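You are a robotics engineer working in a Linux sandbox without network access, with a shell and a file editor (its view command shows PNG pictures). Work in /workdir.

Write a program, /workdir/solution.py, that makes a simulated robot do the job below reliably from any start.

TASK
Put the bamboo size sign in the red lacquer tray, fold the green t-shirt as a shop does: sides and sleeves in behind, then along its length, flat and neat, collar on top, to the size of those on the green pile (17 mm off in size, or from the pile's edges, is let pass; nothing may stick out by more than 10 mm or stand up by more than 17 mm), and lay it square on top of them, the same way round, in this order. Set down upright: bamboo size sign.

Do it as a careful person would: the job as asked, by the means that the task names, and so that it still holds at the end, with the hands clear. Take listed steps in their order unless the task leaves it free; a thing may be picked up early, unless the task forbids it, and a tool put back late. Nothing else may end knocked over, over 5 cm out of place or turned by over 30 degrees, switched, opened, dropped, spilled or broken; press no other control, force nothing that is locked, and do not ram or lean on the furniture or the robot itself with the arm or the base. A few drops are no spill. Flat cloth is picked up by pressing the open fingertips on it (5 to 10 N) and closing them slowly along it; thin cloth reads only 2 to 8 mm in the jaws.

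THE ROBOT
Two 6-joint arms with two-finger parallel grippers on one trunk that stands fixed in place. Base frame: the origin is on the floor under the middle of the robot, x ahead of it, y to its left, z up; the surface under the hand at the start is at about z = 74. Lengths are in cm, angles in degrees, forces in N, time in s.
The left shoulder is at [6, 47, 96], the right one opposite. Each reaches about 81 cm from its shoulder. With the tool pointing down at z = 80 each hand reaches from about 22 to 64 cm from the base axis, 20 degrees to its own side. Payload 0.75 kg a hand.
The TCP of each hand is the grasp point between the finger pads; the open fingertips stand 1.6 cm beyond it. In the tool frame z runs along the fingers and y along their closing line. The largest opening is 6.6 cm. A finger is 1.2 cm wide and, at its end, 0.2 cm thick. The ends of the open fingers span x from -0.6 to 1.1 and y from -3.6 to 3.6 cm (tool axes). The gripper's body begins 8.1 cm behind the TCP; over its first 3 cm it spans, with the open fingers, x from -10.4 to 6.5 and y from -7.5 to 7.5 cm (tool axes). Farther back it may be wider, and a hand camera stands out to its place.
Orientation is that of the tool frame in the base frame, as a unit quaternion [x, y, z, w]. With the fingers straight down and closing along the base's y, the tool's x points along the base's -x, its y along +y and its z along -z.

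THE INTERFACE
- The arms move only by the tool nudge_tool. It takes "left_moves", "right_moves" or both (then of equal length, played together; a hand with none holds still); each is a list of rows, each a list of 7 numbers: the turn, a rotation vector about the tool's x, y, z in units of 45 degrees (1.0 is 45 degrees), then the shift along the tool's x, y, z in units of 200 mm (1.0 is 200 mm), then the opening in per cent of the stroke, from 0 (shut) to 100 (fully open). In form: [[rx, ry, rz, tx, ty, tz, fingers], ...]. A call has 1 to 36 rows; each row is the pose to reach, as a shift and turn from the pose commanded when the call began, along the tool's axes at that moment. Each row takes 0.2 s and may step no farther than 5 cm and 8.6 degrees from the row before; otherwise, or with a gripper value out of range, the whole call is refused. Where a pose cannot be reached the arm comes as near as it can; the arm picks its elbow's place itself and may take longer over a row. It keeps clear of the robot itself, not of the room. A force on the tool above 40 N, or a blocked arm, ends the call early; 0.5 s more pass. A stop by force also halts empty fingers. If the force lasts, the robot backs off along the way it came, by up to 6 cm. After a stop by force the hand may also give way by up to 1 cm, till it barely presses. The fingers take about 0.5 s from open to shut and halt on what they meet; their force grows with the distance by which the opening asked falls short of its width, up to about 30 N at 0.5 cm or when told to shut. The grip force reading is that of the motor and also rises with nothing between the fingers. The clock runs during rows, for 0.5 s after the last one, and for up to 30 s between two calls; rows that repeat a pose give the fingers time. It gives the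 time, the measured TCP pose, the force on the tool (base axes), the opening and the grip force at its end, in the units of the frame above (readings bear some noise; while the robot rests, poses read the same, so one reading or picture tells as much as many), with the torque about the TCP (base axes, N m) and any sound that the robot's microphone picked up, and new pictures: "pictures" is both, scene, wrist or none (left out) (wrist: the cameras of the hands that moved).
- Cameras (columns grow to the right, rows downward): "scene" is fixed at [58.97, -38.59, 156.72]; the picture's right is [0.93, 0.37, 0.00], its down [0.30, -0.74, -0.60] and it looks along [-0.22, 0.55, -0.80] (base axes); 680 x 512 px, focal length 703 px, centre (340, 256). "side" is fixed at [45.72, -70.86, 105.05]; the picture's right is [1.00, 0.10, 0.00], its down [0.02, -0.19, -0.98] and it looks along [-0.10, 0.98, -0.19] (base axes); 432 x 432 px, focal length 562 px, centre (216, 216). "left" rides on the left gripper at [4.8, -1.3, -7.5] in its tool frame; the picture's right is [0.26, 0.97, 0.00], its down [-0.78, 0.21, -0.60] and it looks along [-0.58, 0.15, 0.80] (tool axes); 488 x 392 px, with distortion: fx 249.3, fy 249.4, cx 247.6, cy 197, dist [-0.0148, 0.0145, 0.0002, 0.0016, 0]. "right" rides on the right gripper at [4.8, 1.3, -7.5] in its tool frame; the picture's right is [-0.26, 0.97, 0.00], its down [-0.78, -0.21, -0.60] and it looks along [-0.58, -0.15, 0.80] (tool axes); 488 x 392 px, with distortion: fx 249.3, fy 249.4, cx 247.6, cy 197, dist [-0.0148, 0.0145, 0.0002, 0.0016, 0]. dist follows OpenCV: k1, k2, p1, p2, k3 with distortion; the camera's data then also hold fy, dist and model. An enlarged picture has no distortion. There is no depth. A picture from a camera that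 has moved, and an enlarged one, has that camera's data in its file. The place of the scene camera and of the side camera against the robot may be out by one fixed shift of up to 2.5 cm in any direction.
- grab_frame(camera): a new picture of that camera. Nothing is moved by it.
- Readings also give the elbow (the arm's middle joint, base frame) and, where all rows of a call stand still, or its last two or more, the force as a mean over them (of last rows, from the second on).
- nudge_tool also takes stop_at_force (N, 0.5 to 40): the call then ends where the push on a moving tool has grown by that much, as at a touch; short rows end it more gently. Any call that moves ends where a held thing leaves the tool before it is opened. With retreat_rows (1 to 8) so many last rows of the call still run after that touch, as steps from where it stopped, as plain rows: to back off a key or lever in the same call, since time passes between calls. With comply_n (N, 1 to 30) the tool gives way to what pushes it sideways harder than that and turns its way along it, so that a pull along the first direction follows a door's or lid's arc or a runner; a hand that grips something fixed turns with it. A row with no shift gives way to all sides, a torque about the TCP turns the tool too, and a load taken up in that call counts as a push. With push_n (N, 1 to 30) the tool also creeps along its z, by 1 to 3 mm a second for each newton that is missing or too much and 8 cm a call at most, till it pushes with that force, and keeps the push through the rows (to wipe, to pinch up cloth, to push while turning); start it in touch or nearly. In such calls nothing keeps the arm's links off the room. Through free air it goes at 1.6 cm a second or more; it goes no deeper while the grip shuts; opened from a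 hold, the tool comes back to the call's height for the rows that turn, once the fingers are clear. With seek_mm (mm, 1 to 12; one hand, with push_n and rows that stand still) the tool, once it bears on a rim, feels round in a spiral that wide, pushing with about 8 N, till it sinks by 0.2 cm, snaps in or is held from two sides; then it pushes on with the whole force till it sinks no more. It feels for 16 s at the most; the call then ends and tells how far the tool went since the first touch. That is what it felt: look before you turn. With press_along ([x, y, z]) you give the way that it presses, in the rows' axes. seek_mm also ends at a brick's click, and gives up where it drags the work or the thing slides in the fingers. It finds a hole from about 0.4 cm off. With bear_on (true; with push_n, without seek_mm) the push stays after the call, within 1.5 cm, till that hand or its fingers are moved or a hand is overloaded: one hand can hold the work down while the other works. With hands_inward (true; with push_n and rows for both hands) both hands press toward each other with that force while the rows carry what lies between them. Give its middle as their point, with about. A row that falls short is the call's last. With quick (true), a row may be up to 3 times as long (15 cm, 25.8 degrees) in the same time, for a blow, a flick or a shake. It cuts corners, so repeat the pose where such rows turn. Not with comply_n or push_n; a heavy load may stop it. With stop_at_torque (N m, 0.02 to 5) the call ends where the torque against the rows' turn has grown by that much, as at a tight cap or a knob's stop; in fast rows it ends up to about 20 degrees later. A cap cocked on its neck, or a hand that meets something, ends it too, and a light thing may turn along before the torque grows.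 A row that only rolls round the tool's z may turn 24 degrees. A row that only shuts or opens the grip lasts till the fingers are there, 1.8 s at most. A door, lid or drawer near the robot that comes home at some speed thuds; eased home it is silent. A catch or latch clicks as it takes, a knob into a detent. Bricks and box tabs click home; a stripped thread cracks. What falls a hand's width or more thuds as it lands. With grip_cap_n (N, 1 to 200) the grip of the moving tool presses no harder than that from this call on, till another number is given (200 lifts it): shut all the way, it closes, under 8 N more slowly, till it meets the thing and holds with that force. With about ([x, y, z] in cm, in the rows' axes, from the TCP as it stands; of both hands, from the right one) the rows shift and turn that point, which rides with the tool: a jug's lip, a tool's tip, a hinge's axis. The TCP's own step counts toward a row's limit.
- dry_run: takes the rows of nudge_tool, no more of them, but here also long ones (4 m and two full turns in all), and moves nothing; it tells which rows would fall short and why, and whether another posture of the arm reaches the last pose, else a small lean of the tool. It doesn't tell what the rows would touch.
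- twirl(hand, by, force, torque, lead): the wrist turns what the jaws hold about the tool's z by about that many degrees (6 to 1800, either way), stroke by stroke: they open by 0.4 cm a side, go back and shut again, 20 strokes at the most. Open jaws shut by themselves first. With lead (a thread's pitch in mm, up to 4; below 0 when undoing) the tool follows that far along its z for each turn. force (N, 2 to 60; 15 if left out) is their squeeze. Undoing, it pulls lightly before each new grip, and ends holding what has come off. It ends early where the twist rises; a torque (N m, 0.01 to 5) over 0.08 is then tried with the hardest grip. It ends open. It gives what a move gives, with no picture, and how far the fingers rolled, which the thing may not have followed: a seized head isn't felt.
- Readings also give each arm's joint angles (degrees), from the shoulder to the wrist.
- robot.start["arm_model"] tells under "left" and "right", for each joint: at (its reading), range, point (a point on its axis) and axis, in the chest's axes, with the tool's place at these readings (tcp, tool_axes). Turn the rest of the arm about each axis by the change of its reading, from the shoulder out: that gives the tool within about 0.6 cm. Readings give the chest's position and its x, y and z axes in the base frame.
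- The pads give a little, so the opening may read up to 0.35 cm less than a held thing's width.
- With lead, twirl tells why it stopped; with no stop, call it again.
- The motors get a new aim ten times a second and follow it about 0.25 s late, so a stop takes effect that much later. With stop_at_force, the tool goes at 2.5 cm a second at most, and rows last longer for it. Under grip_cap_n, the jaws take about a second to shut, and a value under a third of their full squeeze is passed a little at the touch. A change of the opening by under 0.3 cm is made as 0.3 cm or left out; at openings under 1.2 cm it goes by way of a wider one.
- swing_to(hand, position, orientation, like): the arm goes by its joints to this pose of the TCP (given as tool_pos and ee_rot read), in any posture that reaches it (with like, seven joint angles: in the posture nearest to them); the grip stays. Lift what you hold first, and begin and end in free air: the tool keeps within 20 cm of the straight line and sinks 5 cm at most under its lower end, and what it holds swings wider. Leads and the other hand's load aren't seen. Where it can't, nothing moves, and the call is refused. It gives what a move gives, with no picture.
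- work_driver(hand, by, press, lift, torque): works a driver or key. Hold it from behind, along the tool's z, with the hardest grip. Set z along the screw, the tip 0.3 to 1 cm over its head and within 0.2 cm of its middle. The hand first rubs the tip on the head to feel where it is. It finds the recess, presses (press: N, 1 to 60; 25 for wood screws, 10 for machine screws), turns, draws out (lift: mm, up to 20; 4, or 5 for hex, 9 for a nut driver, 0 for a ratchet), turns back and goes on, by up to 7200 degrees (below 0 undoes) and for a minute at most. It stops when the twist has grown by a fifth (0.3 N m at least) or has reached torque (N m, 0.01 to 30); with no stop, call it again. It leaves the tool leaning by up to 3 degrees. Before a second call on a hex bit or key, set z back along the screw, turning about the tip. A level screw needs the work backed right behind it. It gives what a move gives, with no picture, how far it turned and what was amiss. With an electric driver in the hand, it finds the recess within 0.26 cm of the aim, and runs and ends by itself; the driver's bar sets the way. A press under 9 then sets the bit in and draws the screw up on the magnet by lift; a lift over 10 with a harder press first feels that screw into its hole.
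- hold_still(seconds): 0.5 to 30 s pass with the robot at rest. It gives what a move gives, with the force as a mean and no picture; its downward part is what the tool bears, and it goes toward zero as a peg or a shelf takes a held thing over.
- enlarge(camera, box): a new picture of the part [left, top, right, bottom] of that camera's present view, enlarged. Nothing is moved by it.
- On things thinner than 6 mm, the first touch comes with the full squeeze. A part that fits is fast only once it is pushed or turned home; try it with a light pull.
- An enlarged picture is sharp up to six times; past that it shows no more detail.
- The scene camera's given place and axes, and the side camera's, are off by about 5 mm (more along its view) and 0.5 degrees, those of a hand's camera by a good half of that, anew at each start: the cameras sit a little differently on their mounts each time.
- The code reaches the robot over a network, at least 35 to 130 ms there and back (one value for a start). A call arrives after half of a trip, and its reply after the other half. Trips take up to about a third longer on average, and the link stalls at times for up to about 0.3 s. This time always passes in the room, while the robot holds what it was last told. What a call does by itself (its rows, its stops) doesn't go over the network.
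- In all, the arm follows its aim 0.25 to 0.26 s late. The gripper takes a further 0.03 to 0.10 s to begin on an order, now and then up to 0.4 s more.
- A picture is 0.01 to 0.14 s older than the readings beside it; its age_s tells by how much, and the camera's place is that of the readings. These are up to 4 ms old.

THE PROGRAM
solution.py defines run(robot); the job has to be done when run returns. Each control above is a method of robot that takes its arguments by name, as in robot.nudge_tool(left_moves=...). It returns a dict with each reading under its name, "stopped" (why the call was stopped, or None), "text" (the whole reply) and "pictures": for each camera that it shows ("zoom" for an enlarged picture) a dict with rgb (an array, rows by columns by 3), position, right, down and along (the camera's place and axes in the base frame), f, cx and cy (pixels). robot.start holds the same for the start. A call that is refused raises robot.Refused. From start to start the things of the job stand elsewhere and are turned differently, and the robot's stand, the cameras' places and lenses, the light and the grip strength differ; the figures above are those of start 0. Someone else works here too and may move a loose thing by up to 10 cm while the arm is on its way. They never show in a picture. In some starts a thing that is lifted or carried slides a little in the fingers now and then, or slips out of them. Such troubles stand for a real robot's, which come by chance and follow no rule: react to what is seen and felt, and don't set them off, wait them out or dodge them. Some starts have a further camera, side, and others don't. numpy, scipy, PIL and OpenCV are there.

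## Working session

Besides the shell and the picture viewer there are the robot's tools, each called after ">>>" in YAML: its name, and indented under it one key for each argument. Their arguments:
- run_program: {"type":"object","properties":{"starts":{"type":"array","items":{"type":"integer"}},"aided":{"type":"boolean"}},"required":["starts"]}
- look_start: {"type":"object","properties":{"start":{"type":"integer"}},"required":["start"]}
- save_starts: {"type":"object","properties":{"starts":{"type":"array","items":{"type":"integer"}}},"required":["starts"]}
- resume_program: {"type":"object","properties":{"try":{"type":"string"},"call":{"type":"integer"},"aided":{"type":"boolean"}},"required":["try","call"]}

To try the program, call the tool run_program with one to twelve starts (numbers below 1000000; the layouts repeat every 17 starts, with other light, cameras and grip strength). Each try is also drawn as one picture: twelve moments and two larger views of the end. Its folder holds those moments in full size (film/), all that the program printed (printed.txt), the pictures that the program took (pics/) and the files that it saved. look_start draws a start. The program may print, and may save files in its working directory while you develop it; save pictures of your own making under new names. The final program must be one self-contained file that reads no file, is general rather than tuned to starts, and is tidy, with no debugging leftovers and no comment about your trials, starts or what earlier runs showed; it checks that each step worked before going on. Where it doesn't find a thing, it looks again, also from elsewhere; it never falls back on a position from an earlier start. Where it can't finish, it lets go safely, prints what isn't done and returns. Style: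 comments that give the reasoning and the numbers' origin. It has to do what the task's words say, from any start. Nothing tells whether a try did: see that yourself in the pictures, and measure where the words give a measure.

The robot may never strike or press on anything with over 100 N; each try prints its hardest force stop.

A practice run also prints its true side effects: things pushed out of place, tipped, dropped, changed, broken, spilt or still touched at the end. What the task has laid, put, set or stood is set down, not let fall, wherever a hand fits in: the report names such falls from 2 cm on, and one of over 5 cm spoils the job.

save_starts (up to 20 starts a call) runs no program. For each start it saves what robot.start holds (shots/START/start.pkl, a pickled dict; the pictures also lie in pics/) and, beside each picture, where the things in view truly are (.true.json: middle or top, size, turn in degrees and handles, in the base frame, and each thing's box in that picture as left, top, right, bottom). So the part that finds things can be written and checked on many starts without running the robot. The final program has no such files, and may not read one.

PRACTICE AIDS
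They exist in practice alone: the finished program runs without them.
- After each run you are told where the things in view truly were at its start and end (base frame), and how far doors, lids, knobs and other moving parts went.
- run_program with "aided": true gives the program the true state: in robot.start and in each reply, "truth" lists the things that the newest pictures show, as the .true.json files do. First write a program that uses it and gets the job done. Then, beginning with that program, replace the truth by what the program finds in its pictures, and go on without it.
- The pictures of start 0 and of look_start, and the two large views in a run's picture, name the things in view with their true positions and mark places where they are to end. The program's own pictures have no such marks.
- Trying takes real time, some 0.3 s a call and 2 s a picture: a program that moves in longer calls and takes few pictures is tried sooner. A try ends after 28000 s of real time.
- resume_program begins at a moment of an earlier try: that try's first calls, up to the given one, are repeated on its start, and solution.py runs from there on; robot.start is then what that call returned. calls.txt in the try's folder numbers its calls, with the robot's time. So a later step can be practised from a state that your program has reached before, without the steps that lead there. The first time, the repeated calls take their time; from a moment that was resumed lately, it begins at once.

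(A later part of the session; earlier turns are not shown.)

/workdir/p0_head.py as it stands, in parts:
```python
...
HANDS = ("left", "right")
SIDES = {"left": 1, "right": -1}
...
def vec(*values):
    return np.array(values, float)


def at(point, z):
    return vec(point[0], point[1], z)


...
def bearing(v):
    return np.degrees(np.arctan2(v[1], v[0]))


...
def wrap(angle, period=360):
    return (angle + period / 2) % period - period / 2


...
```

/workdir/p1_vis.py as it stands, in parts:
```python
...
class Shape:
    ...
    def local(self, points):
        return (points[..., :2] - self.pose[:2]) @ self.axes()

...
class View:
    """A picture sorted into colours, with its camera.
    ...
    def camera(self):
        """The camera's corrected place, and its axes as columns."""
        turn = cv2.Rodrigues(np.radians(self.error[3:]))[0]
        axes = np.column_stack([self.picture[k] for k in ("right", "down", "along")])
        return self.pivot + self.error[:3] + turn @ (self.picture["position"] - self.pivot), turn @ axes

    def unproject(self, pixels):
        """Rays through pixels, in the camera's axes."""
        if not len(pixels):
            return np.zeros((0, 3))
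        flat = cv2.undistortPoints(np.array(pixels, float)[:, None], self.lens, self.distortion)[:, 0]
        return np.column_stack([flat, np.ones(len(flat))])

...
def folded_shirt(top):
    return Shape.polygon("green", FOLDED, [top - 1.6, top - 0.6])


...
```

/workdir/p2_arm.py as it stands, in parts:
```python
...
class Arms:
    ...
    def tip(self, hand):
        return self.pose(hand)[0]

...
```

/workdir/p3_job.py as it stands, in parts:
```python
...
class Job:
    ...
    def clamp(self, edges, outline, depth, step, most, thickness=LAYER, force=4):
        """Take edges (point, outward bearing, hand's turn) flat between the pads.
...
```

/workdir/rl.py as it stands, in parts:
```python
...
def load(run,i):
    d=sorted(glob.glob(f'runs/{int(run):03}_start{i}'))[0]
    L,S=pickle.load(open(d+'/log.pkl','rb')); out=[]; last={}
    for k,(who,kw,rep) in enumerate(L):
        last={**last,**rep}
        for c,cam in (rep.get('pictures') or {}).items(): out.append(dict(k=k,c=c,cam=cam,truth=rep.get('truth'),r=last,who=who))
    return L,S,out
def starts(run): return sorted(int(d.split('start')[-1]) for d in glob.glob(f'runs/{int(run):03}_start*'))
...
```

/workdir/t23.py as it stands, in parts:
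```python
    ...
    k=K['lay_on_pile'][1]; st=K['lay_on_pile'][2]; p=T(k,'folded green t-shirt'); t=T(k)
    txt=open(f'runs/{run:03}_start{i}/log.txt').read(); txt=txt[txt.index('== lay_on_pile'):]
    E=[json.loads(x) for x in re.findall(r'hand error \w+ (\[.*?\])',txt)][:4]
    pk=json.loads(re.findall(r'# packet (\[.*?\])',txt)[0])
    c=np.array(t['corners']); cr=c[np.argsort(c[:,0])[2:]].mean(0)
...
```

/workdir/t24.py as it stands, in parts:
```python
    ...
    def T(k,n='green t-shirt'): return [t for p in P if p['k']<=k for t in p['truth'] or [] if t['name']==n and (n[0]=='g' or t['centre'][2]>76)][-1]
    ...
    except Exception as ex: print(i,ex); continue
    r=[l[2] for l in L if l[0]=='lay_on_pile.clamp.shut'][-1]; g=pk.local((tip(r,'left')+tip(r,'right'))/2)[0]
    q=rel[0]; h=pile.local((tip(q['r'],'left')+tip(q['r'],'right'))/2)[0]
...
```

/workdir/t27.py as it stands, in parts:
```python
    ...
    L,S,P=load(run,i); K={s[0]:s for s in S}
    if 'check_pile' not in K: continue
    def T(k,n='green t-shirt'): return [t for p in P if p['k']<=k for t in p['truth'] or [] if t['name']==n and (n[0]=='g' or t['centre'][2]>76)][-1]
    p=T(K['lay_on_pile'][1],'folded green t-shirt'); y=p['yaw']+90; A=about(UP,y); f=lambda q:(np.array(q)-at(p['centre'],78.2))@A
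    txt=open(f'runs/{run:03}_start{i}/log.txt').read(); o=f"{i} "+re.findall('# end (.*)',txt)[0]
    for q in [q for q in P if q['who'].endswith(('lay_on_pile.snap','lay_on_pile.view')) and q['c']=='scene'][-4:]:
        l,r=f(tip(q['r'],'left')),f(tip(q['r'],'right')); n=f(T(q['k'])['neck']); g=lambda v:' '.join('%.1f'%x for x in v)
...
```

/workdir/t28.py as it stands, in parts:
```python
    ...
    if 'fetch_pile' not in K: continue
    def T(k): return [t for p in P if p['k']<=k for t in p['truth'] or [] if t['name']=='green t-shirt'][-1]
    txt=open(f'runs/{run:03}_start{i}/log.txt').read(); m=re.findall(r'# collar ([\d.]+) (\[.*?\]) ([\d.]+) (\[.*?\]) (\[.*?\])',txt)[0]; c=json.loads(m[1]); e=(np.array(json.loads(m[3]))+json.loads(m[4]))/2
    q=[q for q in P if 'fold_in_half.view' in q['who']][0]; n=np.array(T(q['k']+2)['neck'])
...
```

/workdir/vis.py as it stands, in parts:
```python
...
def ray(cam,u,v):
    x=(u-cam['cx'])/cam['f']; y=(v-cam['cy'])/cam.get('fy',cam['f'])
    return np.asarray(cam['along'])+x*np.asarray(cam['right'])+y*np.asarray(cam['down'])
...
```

View /workdir/v/a.jpg

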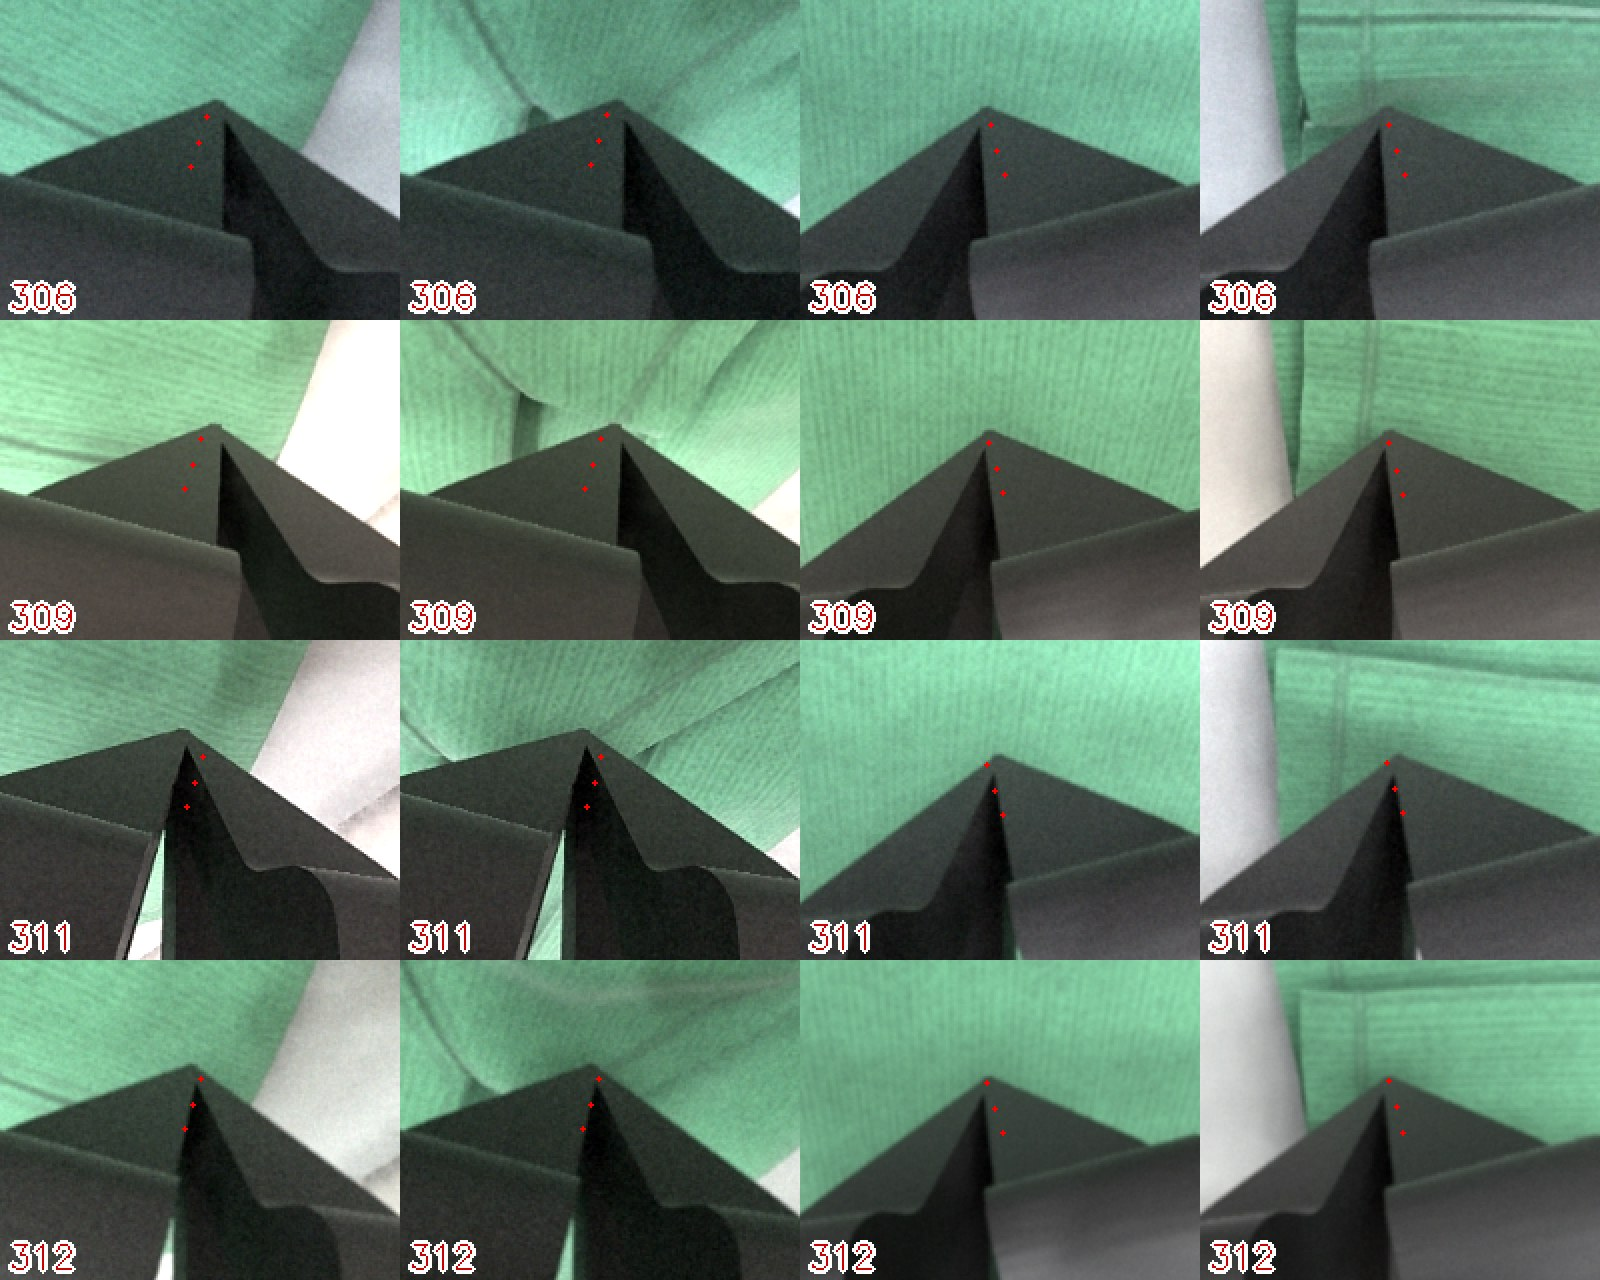

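```bash
cd /workdir && cat > t30.py <<'E'
from rl import *
D=pickle.load(open('shut.pkl','rb')); M={}
def apex(cam,side):
    rows,cols=np.mgrid[-12:21,-30:31]
    wedge=np.clip(np.maximum(-0.36*side*cols,0.65*side*cols)-rows,-1,1).astype(np.float32)
    g=cam['rgb'][...,1].astype(np.float32); u,v=248-side*-2,143
    win=g[v-37:v+46,u-60:u+61]; win=np.minimum(win,np.median(win[:25]))
    m=cv2.matchTemplate(win,wedge,cv2.TM_CCOEFF_NORMED); _,best,_,(a,b)=cv2.minMaxLoc(m)
    return (u-30+a,v-25+b),best
for (run,i,h),Q in D.items():
    o=[]
    for cam,r in Q:
        R=Rotation.from_quat(r[h+'_ee_rot']).as_matrix(); t=tip(r,h); v=View(cam,vec(160,160,160).astype(np.float32),t,(1,1)); p,best=apex(cam,SIDES[h])
        org,ax=v.camera(); ray=R.T@ax@v.unproject([p])[0]; org=R.T@(org-t); o.append([*(org-ray*org[2]/ray[2])[:2],best,*p])
    M[run,i,h]=np.array(o)
for h in HANDS:
    A=np.array([m[0] for k,m in M.items() if k[2]==h]); print(h,A.mean(0).round(2),A.std(0).round(2),A.min(0).round(2),A.max(0).round(2),'repeat',max(np.ptp(m[:,:2],axis=0).max() for k,m in M.items() if k[2]==h).round(2))
for run in (17,18): print(' | '.join('%d %.2f %.2f'%(i,M[run,i,'left'][0,1],M[run,i,'right'][0,1]) for i in starts(run)))
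pickle.dump(M,open('apex.pkl','wb'))
E
python3 t30.py; python3 t24.py 18 | tail -13; python3 t23.py 18
```

```text
left [  0.82  -0.     0.97 252.   143.5 ] [0.2  0.3  0.01 6.69 5.44] [  0.36  -0.6    0.94 239.   133.  ] [  1.21   0.68   0.99 267.   152.  ] repeat 0.13
right [9.0000e-01 1.0000e-01 9.7000e-01 2.4379e+02 1.4367e+02] [0.2  0.17 0.   4.73 4.29] [  0.56  -0.3    0.96 234.   133.  ] [  1.39   0.5    0.98 253.   150.  ] repeat 0.67
200 -0.01 0.15 | 201 -0.01 0.22 | 202 -0.11 -0.11 | 203 -0.40 0.22 | 204 0.18 -0.08 | 205 0.13 -0.01 | 206 -0.09 -0.10 | 208 0.12 -0.04 | 211 -0.56 0.11 | 212 0.16 0.25 | 214 0.20 0.22 | 216 -0.05 0.21
306 0.10 0.04 | 309 0.19 0.11 | 311 -0.60 0.26 | 312 -0.26 0.06 | 313 0.14 0.50 | 314 0.68 0.07 | 315 0.52 0.09 | 316 0.03 0.01 | 317 -0.48 -0.03 | 318 0.14 0.42 | 319 -0.08 0.07 | 322 -0.03 -0.30
306 hover pile [-0.3 -0.6] crease [-0.3 -0.7] release [-0.3 -0.2] | sum -0.7  actual -3.5 (-3.6 -3.3) g -4.0 h -2.9
309 hover pile [-0.5 -0. ] crease [-0.2 -0.8] release [-0.5  0.5] | sum -0.5  actual -4.5 (-4.6 -4.4) g -3.7 h -3.0
311 hover pile [ 0.  -0.9] crease [ 0.6 -1.5] release [-0.1 -0.5] | sum -0.8  actual -3.2 (-3.5 -3.0) g -3.9 h -3.1
312 hover pile [-0.5 -0.5] crease [ 0.2 -0.6] release [-0.7 -0.7] | sum -0.9  actual -4.3 (-4.5 -4.1) g -4.2 h -2.7
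313 hover pile [-0.6 -1.6] crease [-0.9 -0.5] release [-0.3 -1.4] | sum -1.5  actual -4.4 (-4.6 -4.2) g -3.3 h -2.2
314 hover pile [-11.1 -12.7] crease [-0.6 -0.1] release [ -6.5 -14.3] | sum -10.8  actual -2.4 (-2.1 -2.7) g -4.5 h -2.4
315 hover pile [-1.  -0.5] crease [-0.8 -0.5] release [-1.1 -0.4] | sum -1.5  actual -4.3 (-4.8 -3.7) g -3.7 h -2.5
316 hover pile [-0.2 -0.4] crease [-0.6  0.1] release [-0.2 -0.4] | sum -0.6  actual -3.9 (-4.3 -3.5) g -3.9 h -2.5
317 hover pile [ 0.4 -6.7] crease [-0.3 -0.3] release [ 0.4 -0.4] | sum -0.3  actual -3.0 (-3.3 -2.7) g -4.1 h -3.1
318 hover pile [-0.4 -0.4] crease [-0.4 -1.3] release [-0.3  0. ] | sum -1.0  actual -4.5 (-4.7 -4.3) g -3.4 h -2.8
319 hover pile [0.1 0.2] crease [-0.1 -0.8] release [0.  0.5] | sum -0.2  actual -3.5 (-3.9 -3.0) g -3.7 h -3.4
322 hover pile [-0.4 -0.5] crease [ 0.2 -0.3] release [-0.3 -0.7] | sum -0.5  actual -4.2 (-4.4 -4.1) g -4.3 h -2.8
[0.65 3.2  0.2  2.81 0.32 0.34] resid 3.22 3.65
306 pile err -0.0 0.2 1 crease err 0.5 hx pile 0.1 0.0 packet -0.1 0.1 | read grip-crease -4.0 grip-neck 15.8 | read rel -2.9 neck-rel 15.6 | near -10.5 neck 9.6
309 pile err -0.1 0.2 1 crease err 0.7 hx pile -0.2 0.4 packet 0.0 0.0 | read grip-crease -3.6 grip-neck 16.2 | read rel -3.0 neck-rel 16.4 | near -11.3 neck 8.8
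311 pile err -0.5 0.3 -0 crease err 0.6 hx pile 0.2 -0.7 packet 0.5 -0.2 | read grip-crease -3.9 grip-neck 15.6 | read rel -3.1 neck-rel 15.4 | near -10.5 neck 9.5
312 pile err 0.3 0.1 -0 crease err 0.7 hx pile 0.3 0.3 packet 0.4 0.6 | read grip-crease -4.2 grip-neck 16.0 | read rel -2.7 neck-rel 16.7 | near -11.4 neck 9.2
313 pile err -0.2 -0.2 0 crease err 0.4 hx pile -0.2 -1.1 packet -0.5 -0.3 | read grip-crease -3.3 grip-neck 15.5 | read rel -2.2 neck-rel 13.8 | near -10.1 neck 9.1
314 pile err 0.7 0.4 -1 crease err 0.9 hx pile 0.4 0.5 packet 0.4 0.7 | read grip-crease -4.5 grip-neck 16.0 | read rel -2.4 neck-rel 15.6 | near -8.9 neck 11.0
315 pile err 0.4 -0.1 -0 crease err 0.6 hx pile -0.1 0.3 packet -0.1 -0.0 | read grip-crease -3.7 grip-neck 15.4 | read rel -2.5 neck-rel 15.2 | near -11.0 neck 9.2
316 pile err -0.0 0.1 1 crease err 0.2 hx pile 0.3 -0.1 packet -0.1 -0.1 | read grip-crease -3.9 grip-neck 15.8 | read rel -2.5 neck-rel 13.9 | near -10.7 neck 9.7
317 pile err -0.4 0.1 -0 crease err 0.5 hx pile 0.3 -0.2 packet 0.2 0.2 | read grip-crease -4.1 grip-neck 15.1 | read rel -3.1 neck-rel 14.7 | near -10.5 neck 9.3
318 pile err 0.1 0.2 -1 crease err 0.4 hx pile 0.3 0.0 packet -0.2 -0.6 | read grip-crease -3.4 grip-neck 16.2 | read rel -2.8 neck-rel 15.5 | near -10.9 neck 9.1
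319 pile err -0.2 0.4 0 crease err 0.6 hx pile 0.2 0.5 packet 0.1 -0.1 | read grip-crease -3.7 grip-neck 16.0 | read rel -3.4 neck-rel 15.5 | near -11.1 neck 9.6
322 pile err -0.1 0.2 0 crease err 0.4 hx pile 0.0 -0.1 packet 0.1 0.5 | read grip-crease -4.3 grip-neck 15.6 | read rel -2.8 neck-rel 14.8 | near -11.4 neck 8.7
```

```bash
cd /workdir && cat > t31.py <<'E'
from rl import *
import re,json
for run in map(int,sys.argv[1:]):
  R=[]
  for i in starts(run):
    L,S,P=load(run,i); K={s[0]:s for s in S}
    if 'check_pile' not in K: continue
    def T(k,n='green t-shirt'): return [t for p in P if p['k']<=k for t in p['truth'] or [] if t['name']==n and (n[0]=='g' or t['centre'][2]>76)][-1]
    k=K['lay_on_pile'][1]; st=K['lay_on_pile'][2]; p=T(k,'folded green t-shirt'); t=T(k)
    txt=open(f'runs/{run:03}_start{i}/log.txt').read(); txt=txt[txt.index('== lay_on_pile'):]
    E=np.array([json.loads(x) for x in re.findall(r'hand error \w+ (\[.*?\])',txt)][:4]); pk=json.loads(re.findall(r'# packet (\[.*?\])',txt)[0])
    c=np.array(t['corners']); o=np.argsort(c[:,0]); cr=c[o[2:]].mean(0); yaw=bearing(cr-t['centre'])
    r=[l[2] for l in L if l[0]=='lay_on_pile.clamp.shut'][-1]; g=(tip(r,'left')+tip(r,'right'))/2; gy=bearing(tip(r,'left')-tip(r,'right'))-90
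    G=folded_shirt(76); G.pose=at(g,gy); pile=folded_shirt(76); pile.pose=at(p['centre'],p['yaw']+90)
    q=[q for q in P if q['who'].endswith('lay_on_pile.snap') and q['c']=='left'][-2]; l,r=tip(q['r'],'left'),tip(q['r'],'right'); H=folded_shirt(76); H.pose=at((l+r)/2,bearing(l-r)-90)
    t1=T(q['k']); t2=T(K['check_pile'][1]); t3=T(1e9); p3=T(1e9,'folded green t-shirt'); P3=folded_shirt(76); P3.pose=at(p3['centre'],p3['yaw']+90)
    def near(t,F): c=F.local(np.array(t['corners'])); return c[np.argsort(c[:,0])[:2],1].mean()
    R.append([pk[1]-cr[1],wrap(pk[2]-180-yaw),E[2:,1].mean(),G.local(cr)[1],G.local(np.array(t['centre']))[1],st['poses'][3][1]-p['centre'][1],E[:2,1].mean(),pile.local(H.pose)[1],wrap(H.yaw-pile.yaw),near(t1,H),H.local(np.array(t1['centre']))[1],near(t1,pile),near(t2,pile),pile.local(np.array(t1['centre']))[1],pile.local(np.array(t2['centre']))[1],P3.local(np.array(t3['centre']))[1]])
    print(i,'pk err %4.1f yaw %3.0f hy %4.1f | in grip crease %4.1f ctr %4.1f | pile err %4.1f hy %4.1f hands %4.1f yaw %3.0f | in hands near %4.1f ctr %4.1f | near %4.1f -> %4.1f ctr %4.1f -> %4.1f -> %4.1f'%tuple(R[-1]))
  print(np.mean(R,0).round(1),np.std(R,0).round(2))
E
python3 t31.py 18 17
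```

```text
306 pk err  0.2 yaw   1 hy  0.3 | in grip crease  0.1 ctr -0.0 | pile err  0.2 hy -0.3 hands  0.4 yaw  -0 | in hands near -0.2 ctr  0.6 | near  0.2 ->  0.4 ctr  1.0 ->  0.9 ->  1.0
309 pk err  0.4 yaw   1 hy -0.1 | in grip crease -0.6 ctr -1.1 | pile err  0.2 hy -0.7 hands  0.7 yaw  -0 | in hands near -1.5 ctr -0.7 | near -0.8 -> -1.3 ctr -0.0 -> -0.3 -> -0.3
311 pk err  0.3 yaw   1 hy  0.1 | in grip crease -0.5 ctr  0.4 | pile err  0.3 hy  0.2 hands  0.1 yaw   4 | in hands near -0.0 ctr  0.3 | near  0.0 -> -0.7 ctr  0.7 ->  0.7 ->  0.6
312 pk err -0.2 yaw  -1 hy -0.3 | in grip crease -0.1 ctr -0.3 | pile err  0.1 hy -0.2 hands  0.5 yaw   2 | in hands near -0.5 ctr  0.3 | near  0.0 ->  0.1 ctr  1.0 ->  0.8 ->  1.1
313 pk err -0.6 yaw  -1 hy -0.3 | in grip crease -0.1 ctr  0.1 | pile err -0.2 hy -0.0 hands -0.2 yaw   3 | in hands near  0.4 ctr  0.3 | near  0.2 -> -0.1 ctr  0.4 ->  0.4 ->  0.3
314 pk err  0.0 yaw   0 hy -0.0 | in grip crease -0.3 ctr -0.2 | pile err  0.4 hy  0.1 hands  0.5 yaw   2 | in hands near  0.0 ctr -0.1 | near  0.5 ->  0.1 ctr  0.6 ->  0.3 ->  0.3
315 pk err -0.4 yaw   0 hy  0.1 | in grip crease  0.4 ctr  0.9 | pile err -0.1 hy -0.0 hands  0.0 yaw  -1 | in hands near  0.6 ctr  1.4 | near  0.6 ->  1.0 ctr  1.4 ->  1.4 ->  1.4
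316 pk err -0.6 yaw  -3 hy -0.6 | in grip crease -0.1 ctr -0.3 | pile err  0.1 hy  0.1 hands -0.1 yaw   3 | in hands near  0.3 ctr  0.5 | near  0.2 ->  0.0 ctr  0.6 ->  0.5 ->  0.6
317 pk err -0.5 yaw  -3 hy -0.3 | in grip crease -0.0 ctr -0.9 | pile err  0.1 hy -0.5 hands  0.7 yaw   2 | in hands near -0.2 ctr -0.3 | near  0.4 -> -0.0 ctr  0.5 ->  0.4 ->  0.3
318 pk err  0.1 yaw   1 hy -0.2 | in grip crease -0.2 ctr  0.6 | pile err  0.2 hy -0.0 hands  0.4 yaw   0 | in hands near  0.3 ctr  1.0 | near  0.7 ->  0.6 ctr  1.5 ->  1.4 ->  1.7
319 pk err  0.1 yaw   1 hy -0.0 | in grip crease -0.1 ctr  0.5 | pile err  0.4 hy -0.4 hands  0.8 yaw   0 | in hands near -0.1 ctr  0.8 | near  0.6 ->  1.1 ctr  1.6 ->  1.7 ->  1.7
322 pk err -0.3 yaw  -2 hy  0.0 | in grip crease  0.0 ctr -0.7 | pile err  0.2 hy -0.2 hands  0.1 yaw   1 | in hands near -0.5 ctr -0.5 | near -0.4 -> -0.5 ctr -0.3 -> -0.3 -> -0.4
[-0.1 -0.3 -0.1 -0.1 -0.1  0.1 -0.2  0.3  1.3 -0.1  0.3  0.2  0.1  0.8
  0.7  0.7] [0.35 1.55 0.22 0.25 0.58 0.16 0.27 0.31 1.39 0.54 0.6  0.44 0.67 0.55
 0.6  0.66]
200 pk err  0.5 yaw   2 hy -0.3 | in grip crease -1.0 ctr -0.3 | pile err  0.5 hy -0.4 hands  1.0 yaw  -0 | in hands near -0.4 ctr -0.3 | near  0.6 ->  0.4 ctr  0.7 ->  0.7 ->  0.6
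201 pk err  0.3 yaw   1 hy  0.1 | in grip crease -0.2 ctr  0.4 | pile err  0.2 hy -0.0 hands  0.3 yaw   2 | in hands near -0.2 ctr -0.1 | near  0.1 -> -0.0 ctr  0.4 ->  0.1 ->  0.2
202 pk err -0.1 yaw  -1 hy -0.2 | in grip crease -0.1 ctr  0.1 | pile err -0.1 hy -0.3 hands  0.2 yaw   0 | in hands near -0.4 ctr -0.4 | near -0.2 -> -0.0 ctr -0.2 -> -0.2 ->  0.5
203 pk err -0.5 yaw  -1 hy -0.5 | in grip crease -0.6 ctr -0.7 | pile err -0.2 hy -0.4 hands  0.4 yaw   3 | in hands near -0.4 ctr -0.7 | near -0.1 -> -0.1 ctr -0.1 -> -0.2 -> -0.2
204 pk err -0.8 yaw  -4 hy -0.4 | in grip crease  0.1 ctr -0.2 | pile err  0.1 hy -0.3 hands  0.5 yaw  -1 | in hands near  0.2 ctr  0.0 | near  0.7 ->  0.1 ctr  0.5 ->  0.4 ->  0.6
205 pk err  0.2 yaw   2 hy  0.1 | in grip crease -0.4 ctr  0.0 | pile err  0.3 hy  0.0 hands  0.3 yaw   2 | in hands near -0.1 ctr  0.0 | near  0.1 -> -0.2 ctr  0.5 ->  0.5 ->  0.5
206 pk err -0.6 yaw  -0 hy -0.1 | in grip crease  0.3 ctr  1.3 | pile err -0.2 hy -0.2 hands  0.0 yaw   1 | in hands near  0.4 ctr  0.3 | near  0.4 ->  0.0 ctr  0.4 ->  0.3 ->  0.9
208 pk err -0.1 yaw   1 hy -0.1 | in grip crease -0.2 ctr  0.3 | pile err -0.2 hy -0.2 hands  0.0 yaw  -3 | in hands near -0.5 ctr -0.2 | near -0.5 ->  0.0 ctr -0.4 -> -0.8 -> -0.3
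214 pk err  0.1 yaw   1 hy -0.3 | in grip crease -0.6 ctr  0.2 | pile err  0.2 hy  0.1 hands  0.1 yaw   4 | in hands near  0.2 ctr  0.3 | near  0.3 ->  0.1 ctr  0.8 ->  0.8 ->  0.8
216 pk err -0.7 yaw  -3 hy -0.2 | in grip crease  0.3 ctr  0.8 | pile err -0.1 hy -0.3 hands  0.4 yaw   3 | in hands near  0.1 ctr  0.9 | near  0.4 ->  0.0 ctr  1.5 ->  1.5 ->  1.9
[-0.2 -0.3 -0.2 -0.2  0.2  0.1 -0.2  0.3  1.  -0.1 -0.   0.2  0.   0.4
  0.3  0.6] [0.43 1.88 0.19 0.39 0.53 0.22 0.16 0.28 1.96 0.3  0.41 0.35 0.15 0.52
 0.6  0.58]
```

```bash
cd /workdir && cat > t32.py <<'E'
from rl import *
import re,json
M=pickle.load(open('apex.pkl','rb')); R=[]
for run in map(int,sys.argv[1:]):
  for i in starts(run):
    L,S,P=load(run,i); K={s[0]:s for s in S}
    if 'check_pile' not in K: continue
    def T(k,n='green t-shirt'): return [t for p in P if p['k']<=k for t in p['truth'] or [] if t['name']==n and (n[0]=='g' or t['centre'][2]>76)][-1]
    k=K['lay_on_pile'][1]; p=T(k,'folded green t-shirt'); t=T(k)
    txt=open(f'runs/{run:03}_start{i}/log.txt').read(); txt=txt[txt.index('== lay_on_pile'):]
    E=np.array([json.loads(x) for x in re.findall(r'hand error \w+ (\[.*?\])',txt)][:4]); pk=folded_shirt(76); pk.pose=vec(*json.loads(re.findall(r'# packet (\[.*?\])',txt)[0]))
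    ks=[j for j,l in enumerate(L) if l[0]=='lay_on_pile.clamp.shut']; sh=L[ks[-1]][2]; pr=L[ks[0]-1][2]
    d=lambda r:[pk.local(tip(r,h))[0] for h in HANDS]
    q=[q for q in P if q['who'].endswith('lay_on_pile.snap') and q['c']=='left'][-2]; l,r=tip(q['r'],'left'),tip(q['r'],'right'); H=folded_shirt(76); H.pose=at((l+r)/2,bearing(l-r)-90)
    t1=T(q['k']); t4=T(ks[-1]+2); mv=pk.local(np.array(t4['neck']))-pk.local(np.array(t['neck']))
    # turn of the packet against the line of the hands, by the neck
    g=(tip(sh,'left')+tip(sh,'right'))/2; n0=-(pk.local(np.array(t['neck']))[1]-pk.local(g)[1]); n1=H.local(np.array(t1['neck']))[1]
    pile=folded_shirt(76); pile.pose=at(p['centre'],p['yaw']+90); n2=pile.local(np.array(t1['neck']))[1]-pile.local(H.pose)[1]
    R.append([*d(pr),*d(sh),*mv,n1-n0,n2-n0,wrap(H.yaw-pile.yaw),H.local(np.array(t1['neck']))[0]-pk.local(np.array(t['neck']))[0]]); print(i,'press %.1f %.1f shut %.1f %.1f neck moved %.1f %.1f | aside in hands %4.1f on pile %4.1f (yaw %2.0f) along %.1f'%tuple(R[-1]))
R=np.array(R); print(R.mean(0).round(2),R.std(0).round(2))
def fit(y,*X): A=np.column_stack([np.ones(len(y)),*X]); c=np.linalg.lstsq(A,y,rcond=None)[0]; print(c.round(2),(y-A@c).std().round(2))
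fit(R[:,7],R[:,0]-R[:,1],R[:,8]); fit(R[:,7],R[:,2]-R[:,3],R[:,8]); fit(R[:,9],R[:,:2].mean(1)); fit(R[:,9],R[:,2:4].mean(1))
E
python3 t32.py 18 17
```

```text
306 press 1.3 1.3 shut 4.3 4.7 neck moved 0.2 -0.5 | aside in hands -0.3 on pile -0.4 (yaw -0) along -3.6
309 press 1.2 1.4 shut 3.9 4.7 neck moved -0.2 -0.7 | aside in hands  0.6 on pile  0.6 (yaw -0) along -3.6
311 press 1.7 0.8 shut 4.9 4.1 neck moved 0.1 -0.1 | aside in hands  1.2 on pile  2.4 (yaw  4) along -3.7
312 press 1.8 1.4 shut 4.9 4.8 neck moved 0.3 -0.4 | aside in hands  1.5 on pile  2.0 (yaw  2) along -3.3
313 press 1.2 0.7 shut 3.9 3.4 neck moved -0.3 -0.5 | aside in hands  1.2 on pile  2.0 (yaw  3) along -4.2
314 press 2.1 2.2 shut 5.4 5.4 neck moved 0.8 -0.4 | aside in hands -0.4 on pile  0.1 (yaw  2) along -4.2
315 press 1.5 1.0 shut 4.6 4.1 neck moved 0.2 -0.1 | aside in hands  1.5 on pile  1.3 (yaw -1) along -3.3
316 press 1.3 1.0 shut 4.3 4.0 neck moved 0.0 -0.2 | aside in hands  1.5 on pile  2.2 (yaw  3) along -3.8
317 press 1.4 1.6 shut 4.3 4.8 neck moved -0.1 -0.7 | aside in hands  0.2 on pile  0.6 (yaw  2) along -3.9
318 press 1.0 0.6 shut 4.2 3.5 neck moved 0.1 -0.1 | aside in hands  1.6 on pile  1.7 (yaw  0) along -3.4
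319 press 1.6 0.8 shut 4.6 4.1 neck moved 0.1 -0.2 | aside in hands  0.7 on pile  0.7 (yaw  0) along -3.5
322 press 1.4 1.8 shut 4.5 4.9 neck moved -0.1 -0.3 | aside in hands -0.4 on pile -0.1 (yaw  1) along -4.6
200 press 1.6 1.4 shut 4.8 4.4 neck moved 0.2 0.2 | aside in hands  0.8 on pile  0.7 (yaw -0) along -4.7
201 press 1.5 0.7 shut 4.5 4.0 neck moved 0.4 -0.3 | aside in hands  0.1 on pile  0.5 (yaw  2) along -3.9
202 press 1.1 0.8 shut 4.2 3.9 neck moved 0.2 -0.7 | aside in hands  0.1 on pile  0.1 (yaw  0) along -3.2
203 press 1.6 1.4 shut 4.8 4.6 neck moved 0.3 -0.2 | aside in hands  0.4 on pile  1.2 (yaw  3) along -4.8
204 press 1.7 1.2 shut 4.8 4.3 neck moved 0.0 -0.3 | aside in hands  1.5 on pile  1.3 (yaw -1) along -4.1
205 press 1.7 1.2 shut 4.5 4.3 neck moved 0.1 -0.4 | aside in hands  1.0 on pile  1.6 (yaw  2) along -3.5
206 press 2.1 0.8 shut 5.3 4.0 neck moved 0.4 0.1 | aside in hands  0.5 on pile  0.8 (yaw  1) along -3.7
208 press 1.4 1.0 shut 4.4 3.9 neck moved 0.5 0.3 | aside in hands -0.3 on pile -1.2 (yaw -3) along -3.6
214 press 1.9 1.1 shut 4.8 4.0 neck moved -0.0 -0.3 | aside in hands  0.6 on pile  1.6 (yaw  4) along -4.1
216 press 1.3 0.5 shut 4.7 3.6 neck moved 0.4 -0.4 | aside in hands  2.7 on pile  3.4 (yaw  3) along -4.4
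[ 1.51  1.13  4.57  4.25  0.16 -0.28  0.73  1.05  1.15 -3.87] [0.29 0.41 0.37 0.48 0.24 0.27 0.78 1.02 1.68 0.45]
[0.32 0.79 0.37] 0.69
[0.4  0.69 0.37] 0.68
[-3.23 -0.48] 0.43
[-2.28 -0.36] 0.44
```

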